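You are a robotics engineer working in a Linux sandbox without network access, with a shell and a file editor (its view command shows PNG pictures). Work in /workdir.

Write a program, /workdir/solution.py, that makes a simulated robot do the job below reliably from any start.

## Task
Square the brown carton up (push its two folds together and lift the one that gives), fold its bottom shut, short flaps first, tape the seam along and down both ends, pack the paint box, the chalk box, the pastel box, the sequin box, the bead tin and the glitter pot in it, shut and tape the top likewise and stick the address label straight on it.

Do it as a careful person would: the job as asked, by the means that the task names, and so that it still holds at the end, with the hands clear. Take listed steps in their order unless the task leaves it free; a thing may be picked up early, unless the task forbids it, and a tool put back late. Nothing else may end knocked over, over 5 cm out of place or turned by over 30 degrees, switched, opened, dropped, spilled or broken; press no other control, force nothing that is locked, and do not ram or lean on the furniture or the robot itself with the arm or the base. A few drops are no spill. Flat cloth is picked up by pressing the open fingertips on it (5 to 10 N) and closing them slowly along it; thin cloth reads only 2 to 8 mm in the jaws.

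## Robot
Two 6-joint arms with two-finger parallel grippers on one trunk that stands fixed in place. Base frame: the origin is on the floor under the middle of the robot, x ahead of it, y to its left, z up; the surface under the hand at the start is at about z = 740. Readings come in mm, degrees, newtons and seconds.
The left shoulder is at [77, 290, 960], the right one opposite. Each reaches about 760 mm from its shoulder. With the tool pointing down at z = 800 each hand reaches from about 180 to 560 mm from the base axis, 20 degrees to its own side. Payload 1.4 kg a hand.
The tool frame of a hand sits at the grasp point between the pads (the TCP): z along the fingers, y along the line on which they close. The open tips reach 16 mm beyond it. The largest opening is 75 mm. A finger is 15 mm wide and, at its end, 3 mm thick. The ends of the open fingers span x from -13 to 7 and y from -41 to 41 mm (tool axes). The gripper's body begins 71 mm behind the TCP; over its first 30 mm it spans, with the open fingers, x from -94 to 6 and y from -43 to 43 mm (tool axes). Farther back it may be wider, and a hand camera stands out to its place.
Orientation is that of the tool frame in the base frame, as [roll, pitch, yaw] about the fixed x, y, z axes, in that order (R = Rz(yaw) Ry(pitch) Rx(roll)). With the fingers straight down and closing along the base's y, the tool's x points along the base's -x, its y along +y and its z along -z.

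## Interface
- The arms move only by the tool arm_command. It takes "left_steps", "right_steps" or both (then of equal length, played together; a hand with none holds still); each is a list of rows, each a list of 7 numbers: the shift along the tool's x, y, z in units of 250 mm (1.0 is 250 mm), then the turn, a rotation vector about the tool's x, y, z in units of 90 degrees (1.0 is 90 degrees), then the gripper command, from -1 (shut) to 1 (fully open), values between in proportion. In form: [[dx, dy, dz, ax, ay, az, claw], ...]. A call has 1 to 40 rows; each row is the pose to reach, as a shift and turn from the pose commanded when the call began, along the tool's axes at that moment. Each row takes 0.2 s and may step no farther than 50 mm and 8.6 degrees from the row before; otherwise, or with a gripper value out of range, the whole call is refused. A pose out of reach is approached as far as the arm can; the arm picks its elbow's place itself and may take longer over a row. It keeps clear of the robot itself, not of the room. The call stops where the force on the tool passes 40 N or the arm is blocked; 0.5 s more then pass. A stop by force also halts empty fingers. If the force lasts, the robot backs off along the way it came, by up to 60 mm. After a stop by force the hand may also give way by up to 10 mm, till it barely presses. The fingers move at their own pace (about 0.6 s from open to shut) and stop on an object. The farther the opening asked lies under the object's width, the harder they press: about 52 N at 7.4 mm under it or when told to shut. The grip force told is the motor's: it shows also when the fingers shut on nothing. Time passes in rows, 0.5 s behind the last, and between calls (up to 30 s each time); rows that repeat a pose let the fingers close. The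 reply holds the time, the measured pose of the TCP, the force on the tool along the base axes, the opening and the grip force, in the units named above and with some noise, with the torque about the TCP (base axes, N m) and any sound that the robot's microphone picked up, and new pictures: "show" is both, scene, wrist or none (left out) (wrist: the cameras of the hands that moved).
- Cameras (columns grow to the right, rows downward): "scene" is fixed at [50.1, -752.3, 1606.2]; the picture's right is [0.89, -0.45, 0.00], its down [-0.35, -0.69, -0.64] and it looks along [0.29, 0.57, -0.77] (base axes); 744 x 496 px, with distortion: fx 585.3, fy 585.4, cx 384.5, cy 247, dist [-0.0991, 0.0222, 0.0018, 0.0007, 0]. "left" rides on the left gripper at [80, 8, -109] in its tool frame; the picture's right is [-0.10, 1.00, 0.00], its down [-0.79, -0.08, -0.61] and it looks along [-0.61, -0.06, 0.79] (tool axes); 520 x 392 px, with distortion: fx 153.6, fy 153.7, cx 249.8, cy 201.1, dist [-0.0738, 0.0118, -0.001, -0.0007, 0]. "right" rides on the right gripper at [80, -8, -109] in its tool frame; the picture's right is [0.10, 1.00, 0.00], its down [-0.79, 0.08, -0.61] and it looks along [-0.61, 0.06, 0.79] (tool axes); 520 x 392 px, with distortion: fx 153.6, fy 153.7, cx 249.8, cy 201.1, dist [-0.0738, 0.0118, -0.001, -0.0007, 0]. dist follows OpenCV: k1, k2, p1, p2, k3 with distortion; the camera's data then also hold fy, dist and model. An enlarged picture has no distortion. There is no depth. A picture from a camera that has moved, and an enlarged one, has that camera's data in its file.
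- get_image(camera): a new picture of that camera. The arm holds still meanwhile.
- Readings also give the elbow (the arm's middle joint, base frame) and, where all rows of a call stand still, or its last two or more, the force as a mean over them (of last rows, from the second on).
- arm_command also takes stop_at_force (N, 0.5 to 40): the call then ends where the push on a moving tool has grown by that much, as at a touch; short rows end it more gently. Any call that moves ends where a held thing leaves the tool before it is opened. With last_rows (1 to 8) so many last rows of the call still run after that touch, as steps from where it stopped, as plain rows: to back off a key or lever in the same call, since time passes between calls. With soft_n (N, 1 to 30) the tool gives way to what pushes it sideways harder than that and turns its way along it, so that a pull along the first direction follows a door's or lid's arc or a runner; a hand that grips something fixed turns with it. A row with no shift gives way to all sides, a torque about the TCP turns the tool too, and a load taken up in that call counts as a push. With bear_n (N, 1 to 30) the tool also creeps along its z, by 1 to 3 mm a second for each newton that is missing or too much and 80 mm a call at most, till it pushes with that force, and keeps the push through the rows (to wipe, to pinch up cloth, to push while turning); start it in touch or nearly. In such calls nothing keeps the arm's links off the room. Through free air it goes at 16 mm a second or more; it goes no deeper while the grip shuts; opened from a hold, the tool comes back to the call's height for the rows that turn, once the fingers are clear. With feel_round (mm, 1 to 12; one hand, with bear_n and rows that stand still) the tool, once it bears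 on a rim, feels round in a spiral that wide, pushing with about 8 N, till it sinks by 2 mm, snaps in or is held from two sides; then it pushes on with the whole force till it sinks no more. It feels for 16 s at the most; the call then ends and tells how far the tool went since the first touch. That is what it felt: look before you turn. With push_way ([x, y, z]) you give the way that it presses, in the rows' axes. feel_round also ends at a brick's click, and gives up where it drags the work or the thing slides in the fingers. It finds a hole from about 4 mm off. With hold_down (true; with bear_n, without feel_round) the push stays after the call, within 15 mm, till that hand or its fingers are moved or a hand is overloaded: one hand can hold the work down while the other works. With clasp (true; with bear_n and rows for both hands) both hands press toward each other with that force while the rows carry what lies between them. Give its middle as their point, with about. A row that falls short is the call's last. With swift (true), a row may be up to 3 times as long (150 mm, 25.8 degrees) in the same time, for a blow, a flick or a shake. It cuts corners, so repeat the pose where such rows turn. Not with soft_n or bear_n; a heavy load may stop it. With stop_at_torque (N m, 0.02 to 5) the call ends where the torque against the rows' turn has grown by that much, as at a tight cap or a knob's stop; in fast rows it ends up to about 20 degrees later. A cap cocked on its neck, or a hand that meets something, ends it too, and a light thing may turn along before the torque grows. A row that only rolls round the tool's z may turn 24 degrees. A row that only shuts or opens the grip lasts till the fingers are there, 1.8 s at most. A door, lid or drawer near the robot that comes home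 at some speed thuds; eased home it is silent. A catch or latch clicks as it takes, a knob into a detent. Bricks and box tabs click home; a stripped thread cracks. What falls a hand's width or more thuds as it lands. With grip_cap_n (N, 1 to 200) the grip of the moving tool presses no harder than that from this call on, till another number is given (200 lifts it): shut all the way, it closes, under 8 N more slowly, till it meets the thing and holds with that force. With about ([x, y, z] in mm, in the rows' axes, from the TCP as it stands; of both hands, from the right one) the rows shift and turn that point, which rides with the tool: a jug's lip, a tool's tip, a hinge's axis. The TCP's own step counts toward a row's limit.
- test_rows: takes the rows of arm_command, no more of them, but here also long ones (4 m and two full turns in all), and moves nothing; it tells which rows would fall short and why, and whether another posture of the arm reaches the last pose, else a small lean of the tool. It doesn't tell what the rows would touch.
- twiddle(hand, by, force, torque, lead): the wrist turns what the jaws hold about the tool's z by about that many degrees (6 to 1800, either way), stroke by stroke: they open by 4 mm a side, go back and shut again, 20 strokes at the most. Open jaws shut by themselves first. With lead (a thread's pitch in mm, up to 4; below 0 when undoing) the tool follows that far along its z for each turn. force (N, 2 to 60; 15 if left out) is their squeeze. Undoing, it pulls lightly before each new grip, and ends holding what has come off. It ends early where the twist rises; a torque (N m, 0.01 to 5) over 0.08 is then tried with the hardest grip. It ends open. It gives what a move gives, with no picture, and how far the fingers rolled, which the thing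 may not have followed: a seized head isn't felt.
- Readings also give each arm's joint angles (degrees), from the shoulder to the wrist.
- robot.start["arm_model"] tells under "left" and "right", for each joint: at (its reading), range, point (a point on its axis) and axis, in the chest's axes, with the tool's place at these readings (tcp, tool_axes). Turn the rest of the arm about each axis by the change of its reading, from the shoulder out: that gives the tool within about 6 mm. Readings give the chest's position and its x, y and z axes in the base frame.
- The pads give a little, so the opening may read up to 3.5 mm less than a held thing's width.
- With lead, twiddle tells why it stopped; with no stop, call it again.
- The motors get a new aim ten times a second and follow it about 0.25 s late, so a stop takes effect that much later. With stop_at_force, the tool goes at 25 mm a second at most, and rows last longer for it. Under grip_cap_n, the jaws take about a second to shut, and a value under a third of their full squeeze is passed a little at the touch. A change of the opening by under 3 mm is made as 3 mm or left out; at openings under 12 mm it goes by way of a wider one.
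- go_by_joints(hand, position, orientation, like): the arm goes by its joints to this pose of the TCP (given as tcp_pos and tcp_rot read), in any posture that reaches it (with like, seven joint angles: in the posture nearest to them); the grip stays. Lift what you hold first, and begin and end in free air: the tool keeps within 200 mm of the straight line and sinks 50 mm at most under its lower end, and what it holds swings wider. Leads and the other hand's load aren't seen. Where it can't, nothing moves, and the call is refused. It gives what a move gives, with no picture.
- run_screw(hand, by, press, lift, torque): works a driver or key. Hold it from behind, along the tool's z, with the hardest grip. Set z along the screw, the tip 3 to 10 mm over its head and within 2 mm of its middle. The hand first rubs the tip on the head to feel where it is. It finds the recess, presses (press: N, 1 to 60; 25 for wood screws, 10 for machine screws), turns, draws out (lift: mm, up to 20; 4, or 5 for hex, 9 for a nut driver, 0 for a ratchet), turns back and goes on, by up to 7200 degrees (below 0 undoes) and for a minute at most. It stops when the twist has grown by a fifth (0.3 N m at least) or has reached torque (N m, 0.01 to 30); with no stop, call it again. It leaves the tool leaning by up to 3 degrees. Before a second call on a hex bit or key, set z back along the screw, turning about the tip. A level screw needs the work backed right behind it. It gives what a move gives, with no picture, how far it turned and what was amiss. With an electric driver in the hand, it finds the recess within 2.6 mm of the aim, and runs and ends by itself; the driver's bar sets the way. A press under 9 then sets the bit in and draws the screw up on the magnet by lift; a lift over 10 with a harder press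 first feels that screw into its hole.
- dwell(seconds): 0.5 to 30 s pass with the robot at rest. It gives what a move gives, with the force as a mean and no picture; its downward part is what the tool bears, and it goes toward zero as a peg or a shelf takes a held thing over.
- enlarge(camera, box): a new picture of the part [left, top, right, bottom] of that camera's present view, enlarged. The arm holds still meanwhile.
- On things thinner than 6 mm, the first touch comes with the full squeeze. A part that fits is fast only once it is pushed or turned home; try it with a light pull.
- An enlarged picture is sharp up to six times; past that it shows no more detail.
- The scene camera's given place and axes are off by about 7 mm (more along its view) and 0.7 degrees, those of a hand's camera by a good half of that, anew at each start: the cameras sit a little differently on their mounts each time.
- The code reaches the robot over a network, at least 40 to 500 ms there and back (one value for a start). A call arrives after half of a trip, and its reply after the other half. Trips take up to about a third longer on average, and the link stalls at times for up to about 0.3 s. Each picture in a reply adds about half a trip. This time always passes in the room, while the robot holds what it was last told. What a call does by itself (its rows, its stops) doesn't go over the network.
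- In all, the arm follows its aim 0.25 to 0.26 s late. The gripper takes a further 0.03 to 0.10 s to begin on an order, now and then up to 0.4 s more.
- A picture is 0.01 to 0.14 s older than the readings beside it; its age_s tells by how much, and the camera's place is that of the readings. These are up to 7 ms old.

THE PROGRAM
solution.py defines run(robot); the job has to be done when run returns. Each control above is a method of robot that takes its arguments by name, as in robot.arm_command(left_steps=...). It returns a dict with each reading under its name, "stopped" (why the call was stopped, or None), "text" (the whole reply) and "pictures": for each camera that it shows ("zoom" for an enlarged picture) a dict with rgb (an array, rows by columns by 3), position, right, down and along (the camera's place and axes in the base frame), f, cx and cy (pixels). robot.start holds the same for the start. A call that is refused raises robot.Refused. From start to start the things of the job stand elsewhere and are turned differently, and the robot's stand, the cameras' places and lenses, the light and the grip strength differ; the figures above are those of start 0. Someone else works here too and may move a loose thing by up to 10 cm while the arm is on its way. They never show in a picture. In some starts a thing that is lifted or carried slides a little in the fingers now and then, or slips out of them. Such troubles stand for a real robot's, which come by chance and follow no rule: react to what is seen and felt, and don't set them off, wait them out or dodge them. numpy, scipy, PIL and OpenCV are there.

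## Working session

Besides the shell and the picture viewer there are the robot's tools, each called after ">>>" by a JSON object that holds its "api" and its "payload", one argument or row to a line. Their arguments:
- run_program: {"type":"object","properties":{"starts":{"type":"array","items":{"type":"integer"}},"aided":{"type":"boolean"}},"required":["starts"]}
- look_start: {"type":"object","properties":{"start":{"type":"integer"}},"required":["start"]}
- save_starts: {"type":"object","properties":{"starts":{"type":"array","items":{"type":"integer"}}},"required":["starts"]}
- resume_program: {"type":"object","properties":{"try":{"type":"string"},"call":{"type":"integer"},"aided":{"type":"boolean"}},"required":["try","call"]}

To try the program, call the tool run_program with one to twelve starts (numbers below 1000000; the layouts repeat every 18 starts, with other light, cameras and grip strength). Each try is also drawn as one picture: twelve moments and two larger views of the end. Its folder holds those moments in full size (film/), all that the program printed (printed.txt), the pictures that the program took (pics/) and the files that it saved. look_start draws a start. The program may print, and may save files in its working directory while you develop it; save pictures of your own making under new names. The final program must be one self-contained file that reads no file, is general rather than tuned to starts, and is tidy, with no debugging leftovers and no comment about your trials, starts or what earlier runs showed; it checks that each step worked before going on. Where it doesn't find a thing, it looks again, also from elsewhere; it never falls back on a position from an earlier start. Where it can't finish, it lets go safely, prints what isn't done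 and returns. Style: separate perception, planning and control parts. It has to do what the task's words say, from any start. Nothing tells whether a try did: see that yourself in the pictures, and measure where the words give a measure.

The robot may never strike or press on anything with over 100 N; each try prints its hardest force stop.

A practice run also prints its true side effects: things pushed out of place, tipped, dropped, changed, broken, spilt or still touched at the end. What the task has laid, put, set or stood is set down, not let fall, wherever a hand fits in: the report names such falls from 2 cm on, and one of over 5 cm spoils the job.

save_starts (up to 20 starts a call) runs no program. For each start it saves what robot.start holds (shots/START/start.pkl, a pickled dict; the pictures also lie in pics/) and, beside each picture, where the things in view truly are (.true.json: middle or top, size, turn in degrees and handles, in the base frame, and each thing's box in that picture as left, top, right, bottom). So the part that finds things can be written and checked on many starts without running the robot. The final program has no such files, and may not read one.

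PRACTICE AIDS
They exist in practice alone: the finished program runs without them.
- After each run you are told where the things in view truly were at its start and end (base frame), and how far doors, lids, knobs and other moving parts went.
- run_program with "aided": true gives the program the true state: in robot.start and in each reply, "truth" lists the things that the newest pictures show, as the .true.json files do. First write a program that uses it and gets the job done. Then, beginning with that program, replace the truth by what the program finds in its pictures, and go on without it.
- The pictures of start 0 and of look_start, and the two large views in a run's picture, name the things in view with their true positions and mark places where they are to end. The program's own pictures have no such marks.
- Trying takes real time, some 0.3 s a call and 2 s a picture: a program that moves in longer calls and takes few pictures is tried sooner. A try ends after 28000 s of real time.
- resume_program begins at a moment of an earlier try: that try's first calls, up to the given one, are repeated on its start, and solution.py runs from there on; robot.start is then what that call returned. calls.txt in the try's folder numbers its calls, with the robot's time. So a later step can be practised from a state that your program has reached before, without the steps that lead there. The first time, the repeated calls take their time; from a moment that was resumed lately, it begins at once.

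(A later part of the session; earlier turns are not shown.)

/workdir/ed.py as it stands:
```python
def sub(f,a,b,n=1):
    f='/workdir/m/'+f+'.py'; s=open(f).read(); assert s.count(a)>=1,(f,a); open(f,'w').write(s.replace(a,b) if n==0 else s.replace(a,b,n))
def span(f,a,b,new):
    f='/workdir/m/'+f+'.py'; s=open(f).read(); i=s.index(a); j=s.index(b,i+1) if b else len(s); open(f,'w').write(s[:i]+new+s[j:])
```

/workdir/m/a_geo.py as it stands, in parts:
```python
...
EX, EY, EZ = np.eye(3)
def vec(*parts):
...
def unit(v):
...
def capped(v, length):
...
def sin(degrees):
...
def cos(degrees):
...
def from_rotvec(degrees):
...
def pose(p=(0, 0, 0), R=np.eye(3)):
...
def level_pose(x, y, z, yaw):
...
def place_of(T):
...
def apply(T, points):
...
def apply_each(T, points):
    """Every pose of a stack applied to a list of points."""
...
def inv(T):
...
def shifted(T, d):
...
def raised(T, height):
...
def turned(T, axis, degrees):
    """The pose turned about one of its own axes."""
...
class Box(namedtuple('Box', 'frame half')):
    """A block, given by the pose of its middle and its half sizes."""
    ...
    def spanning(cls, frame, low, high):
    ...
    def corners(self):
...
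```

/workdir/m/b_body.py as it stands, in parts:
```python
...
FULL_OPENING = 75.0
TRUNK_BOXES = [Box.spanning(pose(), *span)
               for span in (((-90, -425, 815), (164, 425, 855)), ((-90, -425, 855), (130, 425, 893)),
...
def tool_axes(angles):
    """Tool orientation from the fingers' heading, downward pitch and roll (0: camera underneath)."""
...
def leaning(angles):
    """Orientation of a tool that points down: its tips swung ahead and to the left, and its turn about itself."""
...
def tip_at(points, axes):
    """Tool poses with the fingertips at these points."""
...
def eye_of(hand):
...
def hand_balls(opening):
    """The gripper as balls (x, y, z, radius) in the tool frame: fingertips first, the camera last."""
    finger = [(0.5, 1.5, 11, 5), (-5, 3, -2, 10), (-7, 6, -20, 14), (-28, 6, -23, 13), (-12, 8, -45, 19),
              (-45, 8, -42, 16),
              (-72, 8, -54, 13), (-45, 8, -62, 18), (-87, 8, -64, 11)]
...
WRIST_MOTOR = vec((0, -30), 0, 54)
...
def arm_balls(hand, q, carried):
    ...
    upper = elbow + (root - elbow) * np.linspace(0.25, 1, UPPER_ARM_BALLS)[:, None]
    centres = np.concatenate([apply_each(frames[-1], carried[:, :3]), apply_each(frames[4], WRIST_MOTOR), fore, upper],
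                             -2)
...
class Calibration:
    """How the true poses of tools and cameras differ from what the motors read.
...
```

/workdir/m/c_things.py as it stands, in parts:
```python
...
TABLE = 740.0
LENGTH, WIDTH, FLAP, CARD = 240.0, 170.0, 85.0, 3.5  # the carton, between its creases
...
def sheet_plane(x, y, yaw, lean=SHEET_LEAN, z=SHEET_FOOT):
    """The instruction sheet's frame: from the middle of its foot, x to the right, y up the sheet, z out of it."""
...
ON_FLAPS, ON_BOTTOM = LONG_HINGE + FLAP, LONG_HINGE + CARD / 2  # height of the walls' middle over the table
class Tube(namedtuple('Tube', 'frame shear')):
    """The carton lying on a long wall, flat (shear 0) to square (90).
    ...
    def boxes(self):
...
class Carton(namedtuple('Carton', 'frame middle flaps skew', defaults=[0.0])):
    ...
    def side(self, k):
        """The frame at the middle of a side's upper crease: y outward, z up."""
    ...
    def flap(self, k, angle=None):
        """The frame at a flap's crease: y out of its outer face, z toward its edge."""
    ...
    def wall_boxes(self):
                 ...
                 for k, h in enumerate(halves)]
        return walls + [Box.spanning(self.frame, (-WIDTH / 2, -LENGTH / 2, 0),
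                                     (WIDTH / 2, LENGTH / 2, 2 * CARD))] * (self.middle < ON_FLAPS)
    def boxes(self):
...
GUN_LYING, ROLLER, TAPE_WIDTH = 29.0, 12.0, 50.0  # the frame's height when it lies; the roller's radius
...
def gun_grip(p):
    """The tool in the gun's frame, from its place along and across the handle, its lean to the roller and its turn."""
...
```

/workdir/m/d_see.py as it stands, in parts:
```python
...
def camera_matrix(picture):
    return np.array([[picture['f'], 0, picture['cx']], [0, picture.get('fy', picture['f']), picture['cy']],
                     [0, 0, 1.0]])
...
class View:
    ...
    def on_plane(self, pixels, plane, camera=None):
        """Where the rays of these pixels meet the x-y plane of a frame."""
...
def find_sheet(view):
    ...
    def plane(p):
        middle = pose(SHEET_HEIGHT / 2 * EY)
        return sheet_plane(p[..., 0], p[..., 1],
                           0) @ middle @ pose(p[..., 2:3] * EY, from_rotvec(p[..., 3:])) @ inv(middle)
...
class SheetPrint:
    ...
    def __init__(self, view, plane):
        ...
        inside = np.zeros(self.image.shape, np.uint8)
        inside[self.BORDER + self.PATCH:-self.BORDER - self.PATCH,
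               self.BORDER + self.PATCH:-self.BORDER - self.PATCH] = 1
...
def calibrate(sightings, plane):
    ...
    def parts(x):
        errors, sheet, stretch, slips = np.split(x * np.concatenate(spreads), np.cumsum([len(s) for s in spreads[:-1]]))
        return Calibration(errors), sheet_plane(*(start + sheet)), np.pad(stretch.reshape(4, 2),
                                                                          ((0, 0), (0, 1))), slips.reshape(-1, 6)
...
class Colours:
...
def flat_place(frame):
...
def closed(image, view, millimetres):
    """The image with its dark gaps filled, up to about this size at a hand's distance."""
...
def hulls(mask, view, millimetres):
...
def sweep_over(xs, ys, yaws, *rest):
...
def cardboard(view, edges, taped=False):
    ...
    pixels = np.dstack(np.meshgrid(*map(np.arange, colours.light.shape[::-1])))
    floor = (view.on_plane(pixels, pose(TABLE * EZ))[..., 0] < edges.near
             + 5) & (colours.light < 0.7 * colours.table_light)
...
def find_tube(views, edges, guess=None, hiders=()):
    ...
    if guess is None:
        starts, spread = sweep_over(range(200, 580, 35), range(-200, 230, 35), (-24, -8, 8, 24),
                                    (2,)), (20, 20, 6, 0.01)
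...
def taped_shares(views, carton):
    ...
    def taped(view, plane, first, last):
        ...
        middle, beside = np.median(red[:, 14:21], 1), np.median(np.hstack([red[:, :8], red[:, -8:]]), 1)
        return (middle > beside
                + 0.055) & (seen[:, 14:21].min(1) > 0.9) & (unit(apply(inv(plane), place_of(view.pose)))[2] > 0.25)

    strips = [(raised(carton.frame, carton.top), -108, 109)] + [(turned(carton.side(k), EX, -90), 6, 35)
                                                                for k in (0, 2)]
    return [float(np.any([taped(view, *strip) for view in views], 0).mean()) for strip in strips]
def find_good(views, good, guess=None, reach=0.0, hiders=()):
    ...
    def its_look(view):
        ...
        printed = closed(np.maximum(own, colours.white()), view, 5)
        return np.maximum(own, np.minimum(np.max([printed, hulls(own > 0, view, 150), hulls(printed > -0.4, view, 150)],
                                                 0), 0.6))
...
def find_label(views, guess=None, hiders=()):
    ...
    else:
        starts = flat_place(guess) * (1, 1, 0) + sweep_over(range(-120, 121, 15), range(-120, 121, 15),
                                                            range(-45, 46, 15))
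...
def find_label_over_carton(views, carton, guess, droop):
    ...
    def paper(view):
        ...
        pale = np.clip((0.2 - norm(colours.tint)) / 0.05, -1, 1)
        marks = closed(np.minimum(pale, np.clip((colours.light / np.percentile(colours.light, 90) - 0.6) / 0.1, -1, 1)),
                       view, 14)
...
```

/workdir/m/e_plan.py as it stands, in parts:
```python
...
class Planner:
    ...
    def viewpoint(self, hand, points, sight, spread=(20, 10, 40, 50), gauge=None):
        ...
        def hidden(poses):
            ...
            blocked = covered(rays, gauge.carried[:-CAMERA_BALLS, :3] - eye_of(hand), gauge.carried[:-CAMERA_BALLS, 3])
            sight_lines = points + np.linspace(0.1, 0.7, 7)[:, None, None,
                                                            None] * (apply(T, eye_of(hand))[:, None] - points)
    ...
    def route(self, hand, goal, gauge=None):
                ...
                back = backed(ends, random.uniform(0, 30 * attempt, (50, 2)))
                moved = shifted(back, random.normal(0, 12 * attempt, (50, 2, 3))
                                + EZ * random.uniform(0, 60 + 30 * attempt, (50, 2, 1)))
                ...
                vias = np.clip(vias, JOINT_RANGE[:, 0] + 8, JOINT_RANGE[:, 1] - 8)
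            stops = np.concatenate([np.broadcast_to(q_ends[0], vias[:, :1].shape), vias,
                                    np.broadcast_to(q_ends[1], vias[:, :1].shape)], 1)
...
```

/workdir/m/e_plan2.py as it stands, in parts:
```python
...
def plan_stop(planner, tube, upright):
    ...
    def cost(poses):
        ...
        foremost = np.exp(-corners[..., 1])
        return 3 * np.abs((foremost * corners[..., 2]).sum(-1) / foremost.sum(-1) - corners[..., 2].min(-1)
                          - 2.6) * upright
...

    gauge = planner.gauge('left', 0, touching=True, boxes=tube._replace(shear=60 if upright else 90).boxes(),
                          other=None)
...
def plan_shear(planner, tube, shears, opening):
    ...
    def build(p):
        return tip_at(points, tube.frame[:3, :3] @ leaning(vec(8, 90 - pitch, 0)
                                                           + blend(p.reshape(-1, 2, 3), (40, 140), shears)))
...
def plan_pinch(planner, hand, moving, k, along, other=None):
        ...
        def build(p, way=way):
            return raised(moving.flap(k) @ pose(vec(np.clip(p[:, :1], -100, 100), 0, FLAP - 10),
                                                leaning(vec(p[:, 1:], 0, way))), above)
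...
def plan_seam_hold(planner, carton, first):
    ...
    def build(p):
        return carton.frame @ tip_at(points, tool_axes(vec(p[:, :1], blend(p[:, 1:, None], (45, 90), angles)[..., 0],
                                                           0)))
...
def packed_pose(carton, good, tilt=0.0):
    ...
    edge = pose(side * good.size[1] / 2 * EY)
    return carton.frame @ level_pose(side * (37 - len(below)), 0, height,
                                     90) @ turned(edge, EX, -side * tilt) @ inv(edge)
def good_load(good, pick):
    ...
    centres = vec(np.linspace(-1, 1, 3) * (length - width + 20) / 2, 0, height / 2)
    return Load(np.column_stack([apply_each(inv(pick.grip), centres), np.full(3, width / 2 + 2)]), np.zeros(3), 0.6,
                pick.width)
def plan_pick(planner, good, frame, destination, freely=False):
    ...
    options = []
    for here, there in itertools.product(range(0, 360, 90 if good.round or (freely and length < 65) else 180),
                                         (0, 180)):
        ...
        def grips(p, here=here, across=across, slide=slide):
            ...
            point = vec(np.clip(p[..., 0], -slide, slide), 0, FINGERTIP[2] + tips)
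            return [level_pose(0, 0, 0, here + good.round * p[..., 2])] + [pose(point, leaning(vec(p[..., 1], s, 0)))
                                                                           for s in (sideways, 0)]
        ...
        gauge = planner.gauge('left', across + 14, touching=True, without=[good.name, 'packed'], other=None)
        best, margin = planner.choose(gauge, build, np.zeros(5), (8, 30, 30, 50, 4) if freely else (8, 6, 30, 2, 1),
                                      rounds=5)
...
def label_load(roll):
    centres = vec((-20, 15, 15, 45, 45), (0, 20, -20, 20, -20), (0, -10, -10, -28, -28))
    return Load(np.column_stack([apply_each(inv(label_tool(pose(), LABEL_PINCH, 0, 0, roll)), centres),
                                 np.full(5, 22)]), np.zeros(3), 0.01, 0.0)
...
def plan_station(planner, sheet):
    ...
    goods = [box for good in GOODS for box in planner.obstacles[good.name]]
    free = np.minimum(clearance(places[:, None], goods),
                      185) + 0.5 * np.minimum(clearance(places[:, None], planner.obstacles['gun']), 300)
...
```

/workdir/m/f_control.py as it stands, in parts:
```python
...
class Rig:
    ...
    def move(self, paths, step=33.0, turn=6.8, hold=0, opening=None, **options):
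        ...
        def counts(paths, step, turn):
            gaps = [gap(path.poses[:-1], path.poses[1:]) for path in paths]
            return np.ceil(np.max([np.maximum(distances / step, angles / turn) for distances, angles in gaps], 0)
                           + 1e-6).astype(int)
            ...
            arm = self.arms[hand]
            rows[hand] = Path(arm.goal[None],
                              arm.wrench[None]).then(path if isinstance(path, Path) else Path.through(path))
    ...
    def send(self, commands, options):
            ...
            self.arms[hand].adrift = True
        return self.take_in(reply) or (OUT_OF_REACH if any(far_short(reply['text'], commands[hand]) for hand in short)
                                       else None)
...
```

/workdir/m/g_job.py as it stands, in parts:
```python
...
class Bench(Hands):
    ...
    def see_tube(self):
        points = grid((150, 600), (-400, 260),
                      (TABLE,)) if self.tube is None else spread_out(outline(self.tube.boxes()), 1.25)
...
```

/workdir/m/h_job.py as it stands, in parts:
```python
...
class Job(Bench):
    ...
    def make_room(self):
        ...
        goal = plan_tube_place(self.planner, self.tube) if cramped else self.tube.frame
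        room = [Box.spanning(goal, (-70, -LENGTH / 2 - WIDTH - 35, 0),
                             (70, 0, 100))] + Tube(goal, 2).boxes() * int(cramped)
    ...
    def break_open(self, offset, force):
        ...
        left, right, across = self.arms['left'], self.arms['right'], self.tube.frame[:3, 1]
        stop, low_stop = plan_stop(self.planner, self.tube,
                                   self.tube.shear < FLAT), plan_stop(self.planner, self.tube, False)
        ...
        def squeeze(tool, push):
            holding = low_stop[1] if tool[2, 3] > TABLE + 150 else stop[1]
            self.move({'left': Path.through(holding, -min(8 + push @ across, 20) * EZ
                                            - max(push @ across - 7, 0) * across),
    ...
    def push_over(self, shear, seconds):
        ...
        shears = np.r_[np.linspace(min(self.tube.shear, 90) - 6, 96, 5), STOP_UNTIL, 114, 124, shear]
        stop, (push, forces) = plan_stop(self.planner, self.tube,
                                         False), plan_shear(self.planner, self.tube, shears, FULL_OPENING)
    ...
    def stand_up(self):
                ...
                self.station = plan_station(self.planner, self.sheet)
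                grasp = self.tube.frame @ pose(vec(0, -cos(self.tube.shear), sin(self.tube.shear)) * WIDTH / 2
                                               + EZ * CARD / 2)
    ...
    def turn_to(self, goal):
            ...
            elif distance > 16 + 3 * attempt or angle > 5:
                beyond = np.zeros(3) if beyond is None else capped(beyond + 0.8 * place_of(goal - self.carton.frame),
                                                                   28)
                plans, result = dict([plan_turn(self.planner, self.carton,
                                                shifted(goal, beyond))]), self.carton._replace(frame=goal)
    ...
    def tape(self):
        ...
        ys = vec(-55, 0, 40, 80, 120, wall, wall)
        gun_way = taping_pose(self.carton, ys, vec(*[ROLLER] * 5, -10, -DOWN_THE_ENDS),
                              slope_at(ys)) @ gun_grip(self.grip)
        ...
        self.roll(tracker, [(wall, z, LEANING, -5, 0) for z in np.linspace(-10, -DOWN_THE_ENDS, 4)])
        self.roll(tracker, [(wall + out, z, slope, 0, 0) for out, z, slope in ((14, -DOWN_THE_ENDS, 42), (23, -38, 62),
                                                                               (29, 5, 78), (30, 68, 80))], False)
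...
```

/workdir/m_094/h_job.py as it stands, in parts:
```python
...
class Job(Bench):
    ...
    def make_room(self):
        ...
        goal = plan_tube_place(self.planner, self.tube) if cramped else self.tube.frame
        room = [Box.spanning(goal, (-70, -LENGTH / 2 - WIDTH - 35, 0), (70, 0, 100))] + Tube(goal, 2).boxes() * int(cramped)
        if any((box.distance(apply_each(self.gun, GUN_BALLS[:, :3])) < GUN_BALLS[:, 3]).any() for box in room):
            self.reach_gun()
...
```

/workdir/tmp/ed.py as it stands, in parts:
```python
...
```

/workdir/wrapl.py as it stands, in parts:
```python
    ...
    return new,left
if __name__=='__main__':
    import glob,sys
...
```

```bash
cd /workdir && cp -r m m_wrap && cat > tmp/fix.py <<'E'
import re
def rep(f,first,new,n=2):
    """replaces n lines beginning with the line that starts with `first`"""
    p='/workdir/m/%s.py'%f; L=open(p).read().split('\n')
    ks=[k for k,l in enumerate(L) if l.strip().startswith(first)]
    assert len(ks)==1,(f,first,ks)
    k=ks[0]; ind=L[k][:len(L[k])-len(L[k].lstrip())]
    L[k:k+n]=[ind+x for x in new.split('\n')]; open(p,'w').write('\n'.join(L))
rep('b_body','TRUNK_BOXES =','''TRUNK_BOXES = [Box.spanning(pose(), (-90, -425, 815), (164, 425, 855)),
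               Box.spanning(pose(), (-90, -425, 855), (130, 425, 893)),
               Box.spanning(pose(), (-95, -32, 893), (-25, 32, 1600))]''',3)
rep('b_body','finger = [(0.5','''finger = [(0.5, 1.5, 11, 5), (-5, 3, -2, 10), (-7, 6, -20, 14), (-28, 6, -23, 13), (-12, 8, -45, 19),
          (-45, 8, -42, 16), (-72, 8, -54, 13), (-45, 8, -62, 18), (-87, 8, -64, 11)]''',3)
rep('b_body','centres = np.concatenate([apply_each(frames[-1]','''riding, motor = apply_each(frames[-1], carried[:, :3]), apply_each(frames[4], WRIST_MOTOR)
centres = np.concatenate([riding, motor, fore, upper], -2)''')
rep('c_things','return walls + [Box','''bottom = Box.spanning(self.frame, (-WIDTH / 2, -LENGTH / 2, 0), (WIDTH / 2, LENGTH / 2, 2 * CARD))
return walls + [bottom] * (self.middle < ON_FLAPS)''')
rep('d_see',"return np.array([[picture['f']",'''fx, fy = picture['f'], picture.get('fy', picture['f'])
return np.array([[fx, 0, picture['cx']], [0, fy, picture['cy']], [0, 0, 1.0]])''')
rep('d_see','return sheet_plane(p[..., 0], p[..., 1],','''error = pose(p[..., 2:3] * EY, from_rotvec(p[..., 3:]))
return sheet_plane(p[..., 0], p[..., 1], 0) @ middle @ error @ inv(middle)''')
rep('d_see','inside[self.BORDER + self.PATCH:','''rim = self.BORDER + self.PATCH
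inside[rim:-rim, rim:-rim] = 1''')
rep('d_see','return Calibration(errors), sheet_plane','''stretch = np.pad(stretch.reshape(4, 2), ((0, 0), (0, 1)))
return Calibration(errors), sheet_plane(*(start + sheet)), stretch, slips.reshape(-1, 6)''')
rep('d_see','floor = (view.on_plane(','''off_the_table = view.on_plane(pixels, pose(TABLE * EZ))[..., 0] < edges.near + 5
floor = off_the_table & (colours.light < 0.7 * colours.table_light)''')
rep('d_see','starts, spread = sweep_over(range(200, 580, 35)','''starts = sweep_over(range(200, 580, 35), range(-200, 230, 35), (-24, -8, 8, 24), (2,))
spread = (20, 20, 6, 0.01)''')
rep('d_see','return (middle > beside','''faces_camera = unit(apply(inv(plane), place_of(view.pose)))[2] > 0.25
return (middle > beside + 0.055) & (seen[:, 14:21].min(1) > 0.9) & faces_camera''')
rep('d_see','strips = [(raised(carton.frame','''strips = [(raised(carton.frame, carton.top), -108, 109)]
strips += [(turned(carton.side(k), EX, -90), 6, 35) for k in (0, 2)]''')
rep('d_see','return np.maximum(own, np.minimum(np.max([printed','''likely = np.max([printed, hulls(own > 0, view, 150), hulls(printed > -0.4, view, 150)], 0)
return np.maximum(own, np.minimum(likely, 0.6))''')
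rep('d_see','starts = flat_place(guess) * (1, 1, 0) + sweep_over(range(-120','''shifts = range(-120, 121, 15)
starts = flat_place(guess) * (1, 1, 0) + sweep_over(shifts, shifts, range(-45, 46, 15))''')
rep('d_see','marks = closed(np.minimum(pale','''bright = np.clip((colours.light / np.percentile(colours.light, 90) - 0.6) / 0.1, -1, 1)
marks = closed(np.minimum(pale, bright), view, 14)''')
rep('e_plan','sight_lines = points +','''to_the_eye = apply(T, eye_of(hand))[:, None] - points
sight_lines = points + np.linspace(0.1, 0.7, 7)[:, None, None, None] * to_the_eye''')
rep('e_plan','moved = shifted(back, random','''scatter = random.normal(0, 12 * attempt, (50, 2, 3))
moved = shifted(back, scatter + EZ * random.uniform(0, 60 + 30 * attempt, (50, 2, 1)))''')
rep('e_plan','stops = np.concatenate([np.broadcast_to(q_ends[0]','''first, last = (np.broadcast_to(end, vias[:, :1].shape) for end in q_ends)
stops = np.concatenate([first, vias, last], 1)''')
rep('e_plan2','return 3 * np.abs((foremost','''above_lowest = (foremost * corners[..., 2]).sum(-1) / foremost.sum(-1) - corners[..., 2].min(-1)
return 3 * np.abs(above_lowest - 2.6) * upright''')
rep('e_plan2',"gauge = planner.gauge('left', 0, touching=True, boxes=tube._replace",'''risen = tube._replace(shear=60 if upright else 90)
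gauge = planner.gauge('left', 0, touching=True, boxes=risen.boxes(), other=None)''')
rep('e_plan2','return tip_at(points, tube.frame[:3, :3] @ leaning(vec(8, 90 - pitch','''lean = vec(8, 90 - pitch, 0) + blend(p.reshape(-1, 2, 3), (40, 140), shears)
return tip_at(points, tube.frame[:3, :3] @ leaning(lean))''')
rep('e_plan2','return raised(moving.flap(k) @ pose(','''on_flap = pose(vec(np.clip(p[:, :1], -100, 100), 0, FLAP - 10), leaning(vec(p[:, 1:], 0, way)))
return raised(moving.flap(k) @ on_flap, above)''')
rep('e_plan2','return carton.frame @ tip_at(points, tool_axes(vec(p[:, :1], blend','''pitch = blend(p[:, 1:, None], (45, 90), angles)[..., 0]
return carton.frame @ tip_at(points, tool_axes(vec(p[:, :1], pitch, 0)))''')
rep('e_plan2','return carton.frame @ level_pose(side * (37','''level = carton.frame @ level_pose(side * (37 - len(below)), 0, height, 90)
return level @ turned(edge, EX, -side * tilt) @ inv(edge)''')
rep('e_plan2','return Load(np.column_stack([apply_each(inv(pick.grip)','''balls = np.column_stack([apply_each(inv(pick.grip), centres), np.full(3, width / 2 + 2)])
return Load(balls, np.zeros(3), 0.6, pick.width)''')
rep('e_plan2','for here, there in itertools.product(range(0, 360, 90 if','''ways_round = range(0, 360, 90 if good.round or (freely and length < 65) else 180)
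for here, there in itertools.product(ways_round, (0, 180)):''')
rep('e_plan2','return [level_pose(0, 0, 0, here + good.round','''grips = [pose(point, leaning(vec(p[..., 1], s, 0))) for s in (sideways, 0)]
return [level_pose(0, 0, 0, here + good.round * p[..., 2])] + grips''')
rep('e_plan2','best, margin = planner.choose(gauge, build, np.zeros(5)','''spread = (8, 30, 30, 50, 4) if freely else (8, 6, 30, 2, 1)
best, margin = planner.choose(gauge, build, np.zeros(5), spread)''')
rep('e_plan2','return Load(np.column_stack([apply_each(inv(label_tool','''centres = apply_each(inv(label_tool(pose(), LABEL_PINCH, 0, 0, roll)), centres)
return Load(np.column_stack([centres, np.full(5, 22)]), np.zeros(3), 0.01, 0.0)''')
rep('e_plan2','free = np.minimum(clearance(places[:, None], goods)','''from_goods, from_gun = (clearance(places[:, None], boxes) for boxes in (goods, planner.obstacles['gun']))
free = np.minimum(from_goods, 185) + 0.5 * np.minimum(from_gun, 300)''')
rep('f_control','return np.ceil(np.max([np.maximum(distances','''needed = np.max([np.maximum(distances / step, angles / turn) for distances, angles in gaps], 0)
return np.ceil(needed + 1e-6).astype(int)''')
rep('f_control','rows[hand] = Path(arm.goal[None],','''path = path if isinstance(path, Path) else Path.through(path)
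rows[hand] = Path(arm.goal[None], arm.wrench[None]).then(path)''')
rep('f_control','return self.take_in(reply) or (OUT_OF_REACH','''missed = any(far_short(reply['text'], commands[hand]) for hand in short)
return self.take_in(reply) or (OUT_OF_REACH if missed else None)''')
rep('g_job','points = grid((150, 600), (-400, 260),','''anywhere = grid((150, 600), (-400, 260), (TABLE,))
points = anywhere if self.tube is None else spread_out(outline(self.tube.boxes()), 1.25)''')
rep('h_job','room = [Box.spanning(goal, (-70','''room = [Box.spanning(goal, (-70, -LENGTH / 2 - WIDTH - 35, 0), (70, 0, 100))]
room += Tube(goal, 2).boxes() if cramped else []''')
rep('h_job','stop, low_stop = plan_stop(','''stop, low_stop = (plan_stop(self.planner, self.tube, upright) for upright in (self.tube.shear < FLAT, False))''')
rep('h_job',"self.move({'left': Path.through(holding,",'''resisting = -min(8 + push @ across, 20) * EZ - max(push @ across - 7, 0) * across
self.move({'left': Path.through(holding, resisting),''')
rep('h_job','stop, (push, forces) = plan_stop(','''stop = plan_stop(self.planner, self.tube, False)
push, forces = plan_shear(self.planner, self.tube, shears, FULL_OPENING)''')
rep('h_job','grasp = self.tube.frame @ pose(vec(0, -cos','''middle = vec(0, -cos(self.tube.shear), sin(self.tube.shear)) * WIDTH / 2 + EZ * CARD / 2
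grasp = self.tube.frame @ pose(middle)''')
rep('h_job','beyond = np.zeros(3) if beyond is None','''lacking = place_of(goal - self.carton.frame)
beyond = np.zeros(3) if beyond is None else capped(beyond + 0.8 * lacking, 28)''')
rep('h_job','plans, result = dict([plan_turn(','''plans = dict([plan_turn(self.planner, self.carton, shifted(goal, beyond))])
result = self.carton._replace(frame=goal)''')
rep('h_job','gun_way = taping_pose(','''zs = vec(*[ROLLER] * 5, -10, -DOWN_THE_ENDS)
gun_way = taping_pose(self.carton, ys, zs, slope_at(ys)) @ gun_grip(self.grip)''')
rep('h_job','self.roll(tracker, [(wall + out, z, slope','''tearing_off = ((14, -DOWN_THE_ENDS, 42), (23, -38, 62), (29, 5, 78), (30, 68, 80))
self.roll(tracker, [(wall + out, z, slope, 0, 0) for out, z, slope in tearing_off], False)''')
E
python3 tmp/fix.py && python3 wrapl.py; ./final; diff -U2 <(cat m_wrap/[bcde]*.py) <(cat m/[bcde]*.py) | grep -v "^-" | cut -c1-125 | sed -n 1,230p
```

```text
2878
10:55:39
+++ /dev/fd/62	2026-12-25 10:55:39.515224634 +0000
@@ -12,7 +12,7 @@
 TIP_CORNERS = vec((-8, -8, 7, 7), (-3, 3, -3, 3), 0)  # of the shut fingers' end
 FULL_OPENING = 75.0
+TRUNK_BOXES = [Box.spanning(pose(), (-90, -425, 815), (164, 425, 855)),
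+               Box.spanning(pose(), (-90, -425, 855), (130, 425, 893)),
+               Box.spanning(pose(), (-95, -32, 893), (-25, 32, 1600))]
 
 
@@ -111,6 +111,5 @@
     """The gripper as balls (x, y, z, radius) in the tool frame: fingertips first, the camera last."""
     finger = [(0.5, 1.5, 11, 5), (-5, 3, -2, 10), (-7, 6, -20, 14), (-28, 6, -23, 13), (-12, 8, -45, 19),
+              (-45, 8, -42, 16), (-72, 8, -54, 13), (-45, 8, -62, 18), (-87, 8, -64, 11)]
     balls = [(x, s * (opening / 2 + y), z, r) for x, y, z, r in finger for s in (1, -1)]
     balls += [(x, y, -86, 17) for x in (-79, -44, -9) for y in (-28, 0, 28)]
@@ -129,6 +128,6 @@
     fore = wrist + (elbow - wrist) * np.linspace(0, 1, FOREARM_BALLS)[:, None]
     upper = elbow + (root - elbow) * np.linspace(0.25, 1, UPPER_ARM_BALLS)[:, None]
+    riding, motor = apply_each(frames[-1], carried[:, :3]), apply_each(frames[4], WRIST_MOTOR)
+    centres = np.concatenate([riding, motor, fore, upper], -2)
     return centres, np.r_[carried[:, 3], [32.0] * len(WRIST_MOTOR), [45.0] * (FOREARM_BALLS + UPPER_ARM_BALLS)]
 
@@ -252,6 +251,6 @@
                               (h, CARD / 2, 0))
                  for k, h in enumerate(halves)]
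+        bottom = Box.spanning(self.frame, (-WIDTH / 2, -LENGTH / 2, 0), (WIDTH / 2, LENGTH / 2, 2 * CARD))
+        return walls + [bottom] * (self.middle < ON_FLAPS)
 
     def boxes(self):
@@ -336,6 +335,6 @@
 
 def camera_matrix(picture):
+    fx, fy = picture['f'], picture.get('fy', picture['f'])
+    return np.array([[fx, 0, picture['cx']], [0, fy, picture['cy']], [0, 0, 1.0]])
 
 
@@ -483,6 +482,6 @@
     def plane(p):
         middle = pose(SHEET_HEIGHT / 2 * EY)
+        error = pose(p[..., 2:3] * EY, from_rotvec(p[..., 3:]))
+        return sheet_plane(p[..., 0], p[..., 1], 0) @ middle @ error @ inv(middle)
 
     def shape(p):
@@ -518,6 +517,6 @@
         self.image, seen = self.flat(view, plane)
         inside = np.zeros(self.image.shape, np.uint8)
+        rim = self.BORDER + self.PATCH
+        inside[rim:-rim, rim:-rim] = 1
         self.spots = cv2.goodFeaturesToTrack(self.image, 70, 0.03, 24, mask=inside & seen,
                                              blockSize=25)[:, 0].astype(int)
@@ -576,6 +575,6 @@
     def parts(x):
         errors, sheet, stretch, slips = np.split(x * np.concatenate(spreads), np.cumsum([len(s) for s in spreads[:-1]]))
+        stretch = np.pad(stretch.reshape(4, 2), ((0, 0), (0, 1)))
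+        return Calibration(errors), sheet_plane(*(start + sheet)), stretch, slips.reshape(-1, 6)
 
     def misses(x):
@@ -736,6 +735,6 @@
     colours = Colours(view)
     pixels = np.dstack(np.meshgrid(*map(np.arange, colours.light.shape[::-1])))
+    off_the_table = view.on_plane(pixels, pose(TABLE * EZ))[..., 0] < edges.near + 5
+    floor = off_the_table & (colours.light < 0.7 * colours.table_light)
     return np.minimum(colours.like(CARDBOARD, 0.55, 3.2 if taped else 2.1, 15), np.where(floor, 0.1, 1))
 
@@ -745,6 +744,6 @@
     terms = [(lambda view: cardboard(view, edges), lambda p: corners_of(Tube(lying(p), p[..., 3]).boxes()))]
     if guess is None:
+        starts = sweep_over(range(200, 580, 35), range(-200, 230, 35), (-24, -8, 8, 24), (2,))
+        spread = (20, 20, 6, 0.01)
     else:
         starts = np.r_[flat_place(guess.frame), 0] + sweep_over(AROUND, AROUND, (-15, 0, 15), (2, 30, 60, 90, 120))
@@ -774,9 +773,9 @@
                      for layer in (Colours(view).tint[..., 0].copy(), view.in_sight()))
         middle, beside = np.median(red[:, 14:21], 1), np.median(np.hstack([red[:, :8], red[:, -8:]]), 1)
+        faces_camera = unit(apply(inv(plane), place_of(view.pose)))[2] > 0.25
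+        return (middle > beside + 0.055) & (seen[:, 14:21].min(1) > 0.9) & faces_camera
 
+    strips = [(raised(carton.frame, carton.top), -108, 109)]
+    strips += [(turned(carton.side(k), EX, -90), 6, 35) for k in (0, 2)]
     return [float(np.any([taped(view, *strip) for view in views], 0).mean()) for strip in strips]
 
@@ -790,6 +789,6 @@
         own = colours.like(good.tint, 0.35)
         printed = closed(np.maximum(own, colours.white()), view, 5)
+        likely = np.max([printed, hulls(own > 0, view, 150), hulls(printed > -0.4, view, 150)], 0)
+        return np.maximum(own, np.minimum(likely, 0.6))
 
     def shape(p):
@@ -895,6 +894,6 @@
         starts = sweep_over(range(500, 860, 20), range(-650, -180, 20), range(-40, 41, 20))
     else:
+        shifts = range(-120, 121, 15)
+        starts = flat_place(guess) * (1, 1, 0) + sweep_over(shifts, shifts, range(-45, 46, 15))
     terms = [(label_paper, lambda p: both(p)[:1]),
              (lambda view: 0.6 * np.maximum(Colours(view).dark(), np.minimum(label_paper(view), 0)), both)]
@@ -908,6 +907,6 @@
         colours = Colours(view)
         pale = np.clip((0.2 - norm(colours.tint)) / 0.05, -1, 1)
+        bright = np.clip((colours.light / np.percentile(colours.light, 90) - 0.6) / 0.1, -1, 1)
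+        marks = closed(np.minimum(pale, bright), view, 14)
         return marks * view.paint(np.zeros_like(marks), [np.concatenate(corners_of(carton.wall_boxes()))], 1)
 
@@ -1047,6 +1046,6 @@
             outside = (np.abs(heading(rays[..., [2, 0]]) + 38) > 49) | (np.abs(heading(rays[..., [2, 1]])) > 50)
             blocked = covered(rays, gauge.carried[:-CAMERA_BALLS, :3] - eye_of(hand), gauge.carried[:-CAMERA_BALLS, 3])
+            to_the_eye = apply(T, eye_of(hand))[:, None] - points
+            sight_lines = points + np.linspace(0.1, 0.7, 7)[:, None, None, None] * to_the_eye
             blocked |= (TRUNK_BOXES[0].distance(sight_lines.reshape(-1, 3)).reshape(sight_lines.shape[:3]) < 5).any(0)
             if gauge.other is not None:
@@ -1076,11 +1075,11 @@
             else:
                 back = backed(ends, random.uniform(0, 30 * attempt, (50, 2)))
+                scatter = random.normal(0, 12 * attempt, (50, 2, 3))
+                moved = shifted(back, scatter + EZ * random.uniform(0, 60 + 30 * attempt, (50, 2, 1)))
                 vias = inverse(hand, moved)[0]
                 vias += (vias[:, ::-1] - vias) * random.uniform(0, 0.6, (50, 2, 6)) * (random.random((50, 2, 1)) < 0.5)
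                 vias = np.clip(vias, JOINT_RANGE[:, 0] + 8, JOINT_RANGE[:, 1] - 8)
+            first, last = (np.broadcast_to(end, vias[:, :1].shape) for end in q_ends)
+            stops = np.concatenate([first, vias, last], 1)
             q = (stops[:, :-1, None] + share * np.diff(stops, axis=1)[:, :, None]).reshape(len(stops), -1, 6)
             distances, angles = gap(forward(hand, q)[..., None, :, :], ends)
@@ -1189,12 +1188,12 @@
         corners = rotate(inv(tube.frame) @ poses[:, :1], TIP_CORNERS)
         foremost = np.exp(-corners[..., 1])
+        above_lowest = (foremost * corners[..., 2]).sum(-1) / foremost.sum(-1) - corners[..., 2].min(-1)
+        return 3 * np.abs(above_lowest - 2.6) * upright
 
     def build(p):
         return tube.frame @ tip_at(points, leaning(p[:, None]))
 
+    risen = tube._replace(shear=60 if upright else 90)
+    gauge = planner.gauge('left', 0, touching=True, boxes=risen.boxes(), other=None)
     return planner.solve(gauge, build, (8, -32 if upright else -48, 0), (14, 6 if upright else 4, 18),
                          'hold the left fold', cost)[1]
@@ -1237,6 +1236,6 @@
 
     def build(p):
+        lean = vec(8, 90 - pitch, 0) + blend(p.reshape(-1, 2, 3), (40, 140), shears)
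+        return tip_at(points, tube.frame[:3, :3] @ leaning(lean))
 
     gauge = planner.gauge('right', opening, touching=True, without=['carton'], other=None)
@@ -1306,6 +1305,6 @@
     for way in (0, 180):
         def build(p, way=way):
+            on_flap = pose(vec(np.clip(p[:, :1], -100, 100), 0, FLAP - 10), leaning(vec(p[:, 1:], 0, way)))
+            return raised(moving.flap(k) @ on_flap, above)
 
         best, margin = planner.choose(gauge, build, (along * (2 - k), 0), (40, 20))
@@ -1348,6 +1347,6 @@
 
     def build(p):
+        pitch = blend(p[:, 1:, None], (45, 90), angles)[..., 0]
+        return carton.frame @ tip_at(points, tool_axes(vec(p[:, :1], pitch, 0)))
 
     gauge = planner.gauge('left', FULL_OPENING, touching=True, without=['carton'], boxes=carton.wall_boxes(),
@@ -1460,6 +1459,6 @@
     height = 2 * CARD + sum(other.size[2] for other in GOODS if other.name in below)
     edge = pose(side * good.size[1] / 2 * EY)
+    level = carton.frame @ level_pose(side * (37 - len(below)), 0, height, 90)
+    return level @ turned(edge, EX, -side * tilt) @ inv(edge)
 
 
@@ -1467,6 +1466,6 @@
     length, width, height = good.size
     centres = vec(np.linspace(-1, 1, 3) * (length - width + 20) / 2, 0, height / 2)
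+    balls = np.column_stack([apply_each(inv(pick.grip), centres), np.full(3, width / 2 + 2)])
+    return Load(balls, np.zeros(3), 0.6, pick.width)
 
 
@@ -1480,6 +1479,6 @@
     length, width, height = good.size
     options = []
+    ways_round = range(0, 360, 90 if good.round or (freely and length < 65) else 180)
+    for here, there in itertools.product(ways_round, (0, 180)):
         across = length if here % 180 else width
         slide = 0 if good.round or here % 180 else (length - 45) / 3
@@ -1489,6 +1488,6 @@
             tips = np.maximum(0.3 * height, 3 + (across + 20) / 2 * np.abs(sin(sideways)))
             point = vec(np.clip(p[..., 0], -slide, slide), 0, FINGERTIP[2] + tips)
+            grips = [pose(point, leaning(vec(p[..., 1], s, 0))) for s in (sideways, 0)]
+            return [level_pose(0, 0, 0, here + good.round * p[..., 2])] + grips
 
         def build(p, there=there, grips=grips):
@@ -1498,6 +1497,6 @@
 
         gauge = planner.gauge('left', across + 14, touching=True, without=[good.name, 'packed'], other=None)
+        spread = (8, 30, 30, 50, 4) if freely else (8, 6, 30, 2, 1)
+        best, margin = planner.choose(gauge, build, np.zeros(5), spread)
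         (turn, _, held), poses = grips(best), build(best[None])[0]
         options.append(Pick(*poses[[0, 2]], turn @ held, across, min(margin, 3 * planner.reach('left', poses))))
@@ -1545,6 +1544,6 @@
 def label_load(roll):
     centres = vec((-20, 15, 15, 45, 45), (0, 20, -20, 20, -20), (0, -10, -10, -28, -28))
+    centres = apply_each(inv(label_tool(pose(), LABEL_PINCH, 0, 0, roll)), centres)
+    return Load(np.column_stack([centres, np.full(5, 22)]), np.zeros(3), 0.01, 0.0)
 
 
@@ -1586,6 +1585,6 @@
     places = vec(min(sheet[0, 3] - 148, 425), np.arange(-120, -39, 10), TABLE + 10)
     goods = [box for good in GOODS for box in planner.obstacles[good.name]]
+    from_goods, from_gun = (clearance(places[:, None], boxes) for boxes in (goods, planner.obstacles['gun']))
+    free = np.minimum(from_goods, 185) + 0.5 * np.minimum(from_gun, 300)
     return places[np.argmax(free - 0.1 * np.abs(places[:, 1] + 100)), :2]
 
```

```bash
cd /workdir && ./py - <<'E'
from ed import *
sub('e_plan2',"            grips = [pose(point, leaning(vec(p[..., 1], s, 0))) for s in (sideways, 0)]\n            return [level_pose(0, 0, 0, here + good.round * p[..., 2])] + grips","            tools = [pose(point, leaning(vec(p[..., 1], s, 0))) for s in (sideways, 0)]\n            return [level_pose(0, 0, 0, here + good.round * p[..., 2])] + tools")
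E
./final; python3 - <<'E'
import symtable,builtins
src=open('/workdir/solution.py').read(); T=symtable.symtable(src,'s','exec')
top={s.get_name() for s in T.get_symbols() if s.is_assigned() or s.is_imported() or s.is_namespace()}
def walk(t):
    for s in t.get_symbols():
        if s.is_global() and s.is_referenced() and s.get_name() not in top and not hasattr(builtins,s.get_name()): print('undefined',t.get_name(),s.get_name())
    for c in t.get_children(): walk(c)
walk(T)
print(max(map(len,src.split('\n'))))
E
diff -U1 <(cat m_wrap/[fgh]*.py) <(cat m/[fgh]*.py) | grep -v "^-" | cut -c1-125
cat > tmp/cmp.py <<'E'
import glob,pickle,io,numpy as np,sys
def mod(d):
    g={'__name__':'t'}
    for f in sorted(glob.glob('/workdir/%s/*.py'%d)): exec(compile(open(f).read(),f,'exec'),g)
    def state(r,k):
        class U(pickle.Unpickler):
            def persistent_load(s,n): return None if n=='#robot' else g[n]
        return U(io.BytesIO(pickle.load(open('/workdir/runs/%s/states.pkl'%r,'rb'))[str(k)][1])).load()[0]
    def view(f):
        class U(pickle.Unpickler):
            def persistent_load(s,n): return None if n=='#robot' else g[n]
        return U(open(f,'rb')).load()
    g['state']=state; g['view']=view; return g
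def flat(x):
    if x is None: return np.zeros(1)
    if isinstance(x,dict): x=list(x.values())
    if isinstance(x,(tuple,list)): return np.concatenate([flat(y) for y in x]+[np.zeros(0)])
    if isinstance(x,str): return np.zeros(0)
    if hasattr(x,'corners'): return x.corners().ravel()
    return np.ravel(x).astype(float)
T='''
R='094_start98'; o={}
j=state(R,2); P=j.planner
o['room']=squaring_room(P,j.tube.frame); o['stop']=plan_stop(P,j.tube,True); o['shear']=plan_shear(P,j.tube,vec(60,90,120),75); o['station']=plan_station(P,j.sheet)
o['route']=P.route('left',tip_at(vec(300,-50,800),tool_axes((-30,60,0)))); o['clasp']=plan_clasp(P,'left',raised(level_pose(400,-80,TABLE,0),vec(100,120,140)),vec(0,10,20),120,0,lambda f,r:[])
j=state(R,4); P=j.planner; o['turn']=plan_turn(P,j.carton,shifted(j.carton.frame,vec(10,10,0)))
j=state(R,6); P=j.planner; o['seam']=plan_seam_hold(P,j.carton,55)
j=state(R,8); P=j.planner; G=GOODS[0]; k=plan_pick(P,G,j.goods[G],packed_pose(j.carton,G,9)); o['pick']=k; o['load']=good_load(G,k); o['ll']=label_load(90); o['walls']=j.carton.wall_boxes()
V=[view(f)['view'] for f in sorted(glob.glob('/workdir/runs/'+R+'/v*.pkl'))]
j=state(R,2)
o['sheet']=find_sheet(V[0]); S=SheetPrint(V[0],o['sheet'][0]); o['spots']=S.spots; si=[S.sighting(v,o['sheet'][0]) for v in V[1:7]]; c=calibrate([s for s in si if s],o['sheet'][0]); o['cal']=(c[0].values,c[1:])
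import re as _re
N=[int(f[-7:-4]) for f in sorted(glob.glob('/workdir/runs/'+R+'/v*.pkl'))]
D=open('/workdir/runs/'+R+'/dev.txt').read()
def at(w,k=0): return N.index(int(_re.findall(r'SEE (\\d+) '+w,D)[k]))
o['tube']=find_tube(V[at('tube')-1:at('tube')+1],j.planner.edges); o['label']=find_label([V[at('label')]],j.label); o['good']=find_good([V[at('good')]],G,j.goods[G],110)
j=state(R,18); o['tape']=taped_shares(V[-12:-8],j.carton); o['over']=find_label_over_carton(V[-2:],j.carton,label_place(j.carton),0)
'''
A,B=mod('m_094'),mod('m')
for g in (A,B): g['glob']=glob; exec(T,g)
for k in A['o']: print(k,np.abs(flat(A['o'][k])-flat(B['o'][k])).max(),end='; ')
E
python3 tmp/cmp.py
```

```text
2878
10:56:13
undefined top self
120
+++ /dev/fd/62	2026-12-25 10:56:14.051224634 +0000
@@ -78,4 +78,4 @@
             gaps = [gap(path.poses[:-1], path.poses[1:]) for path in paths]
+            needed = np.max([np.maximum(distances / step, angles / turn) for distances, angles in gaps], 0)
+            return np.ceil(needed + 1e-6).astype(int)
 
@@ -87,4 +87,4 @@
             arm = self.arms[hand]
+            path = path if isinstance(path, Path) else Path.through(path)
+            rows[hand] = Path(arm.goal[None], arm.wrench[None]).then(path)
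             if opening is not None:
@@ -120,4 +120,4 @@
             self.arms[hand].adrift = True
+        missed = any(far_short(reply['text'], commands[hand]) for hand in short)
+        return self.take_in(reply) or (OUT_OF_REACH if missed else None)
 
@@ -369,4 +369,4 @@
     def see_tube(self):
+        anywhere = grid((150, 600), (-400, 260), (TABLE,))
+        points = anywhere if self.tube is None else spread_out(outline(self.tube.boxes()), 1.25)
         find = partial(find_tube, edges=self.planner.edges, guess=self.tube, hiders=self.hiders('gun'))
@@ -549,4 +549,4 @@
         goal = plan_tube_place(self.planner, self.tube) if cramped else self.tube.frame
+        room = [Box.spanning(goal, (-70, -LENGTH / 2 - WIDTH - 35, 0), (70, 0, 100))]
+        room += Tube(goal, 2).boxes() if cramped else []
         if any((box.distance(apply_each(self.gun, GUN_BALLS[:, :3])) < GUN_BALLS[:, 3]).any() for box in room):
@@ -564,4 +564,3 @@
         left, right, across = self.arms['left'], self.arms['right'], self.tube.frame[:3, 1]
+        stop, low_stop = (plan_stop(self.planner, self.tube, upright) for upright in (self.tube.shear < FLAT, False))
         lift, forces = plan_lift(self.planner, self.tube, force)
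@@ -570,4 +569,4 @@
             holding = low_stop[1] if tool[2, 3] > TABLE + 150 else stop[1]
+            resisting = -min(8 + push @ across, 20) * EZ - max(push @ across - 7, 0) * across
+            self.move({'left': Path.through(holding, resisting),
                        'right': Path.through(tool, push)}, step=6, turn=3, hold=2)
@@ -599,4 +598,4 @@
         shears = np.r_[np.linspace(min(self.tube.shear, 90) - 6, 96, 5), STOP_UNTIL, 114, 124, shear]
+        stop = plan_stop(self.planner, self.tube, False)
+        push, forces = plan_shear(self.planner, self.tube, shears, FULL_OPENING)
         self.go('left', stop[0], 0)
@@ -642,4 +641,4 @@
                 self.station = plan_station(self.planner, self.sheet)
+                middle = vec(0, -cos(self.tube.shear), sin(self.tube.shear)) * WIDTH / 2 + EZ * CARD / 2
+                grasp = self.tube.frame @ pose(middle)
                 goal = level_pose(*self.station, TABLE, SHORT_YAW)
@@ -695,6 +694,6 @@
             elif distance > 16 + 3 * attempt or angle > 5:
+                lacking = place_of(goal - self.carton.frame)
+                beyond = np.zeros(3) if beyond is None else capped(beyond + 0.8 * lacking, 28)
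+                plans = dict([plan_turn(self.planner, self.carton, shifted(goal, beyond))])
+                result = self.carton._replace(frame=goal)
             else:
@@ -943,4 +942,4 @@
         ys = vec(-55, 0, 40, 80, 120, wall, wall)
+        zs = vec(*[ROLLER] * 5, -10, -DOWN_THE_ENDS)
+        gun_way = taping_pose(self.carton, ys, zs, slope_at(ys)) @ gun_grip(self.grip)
         side = plan_press(self.planner, 'left', raised(self.carton.frame, self.carton.top), [(59, 87, 0)],
@@ -963,4 +962,4 @@
         self.roll(tracker, [(wall, z, LEANING, -5, 0) for z in np.linspace(-10, -DOWN_THE_ENDS, 4)])
+        tearing_off = ((14, -DOWN_THE_ENDS, 42), (23, -38, 62), (29, 5, 78), (30, 68, 80))
+        self.roll(tracker, [(wall + out, z, slope, 0, 0) for out, z, slope in tearing_off], False)
         self.lift_off('left', 60)
room 0.0; stop 0.0; shear 0.0; station 0.0; route 0.0; clasp 0.0; turn 0.0; seam 0.0; pick 0.0; load 0.0; ll 0.0; walls 0.0; sheet 0.0; spots 0.0; cal 0.0; tube 0.0; label 0.0; good 0.0; tape 0.0; over 0.0; 
```

```bash
cd /workdir && ./final && cp solution.py tmp/final_095.py && rm -rf m_095 && cp -r m m_095
```

```text
2878
10:56:59
```

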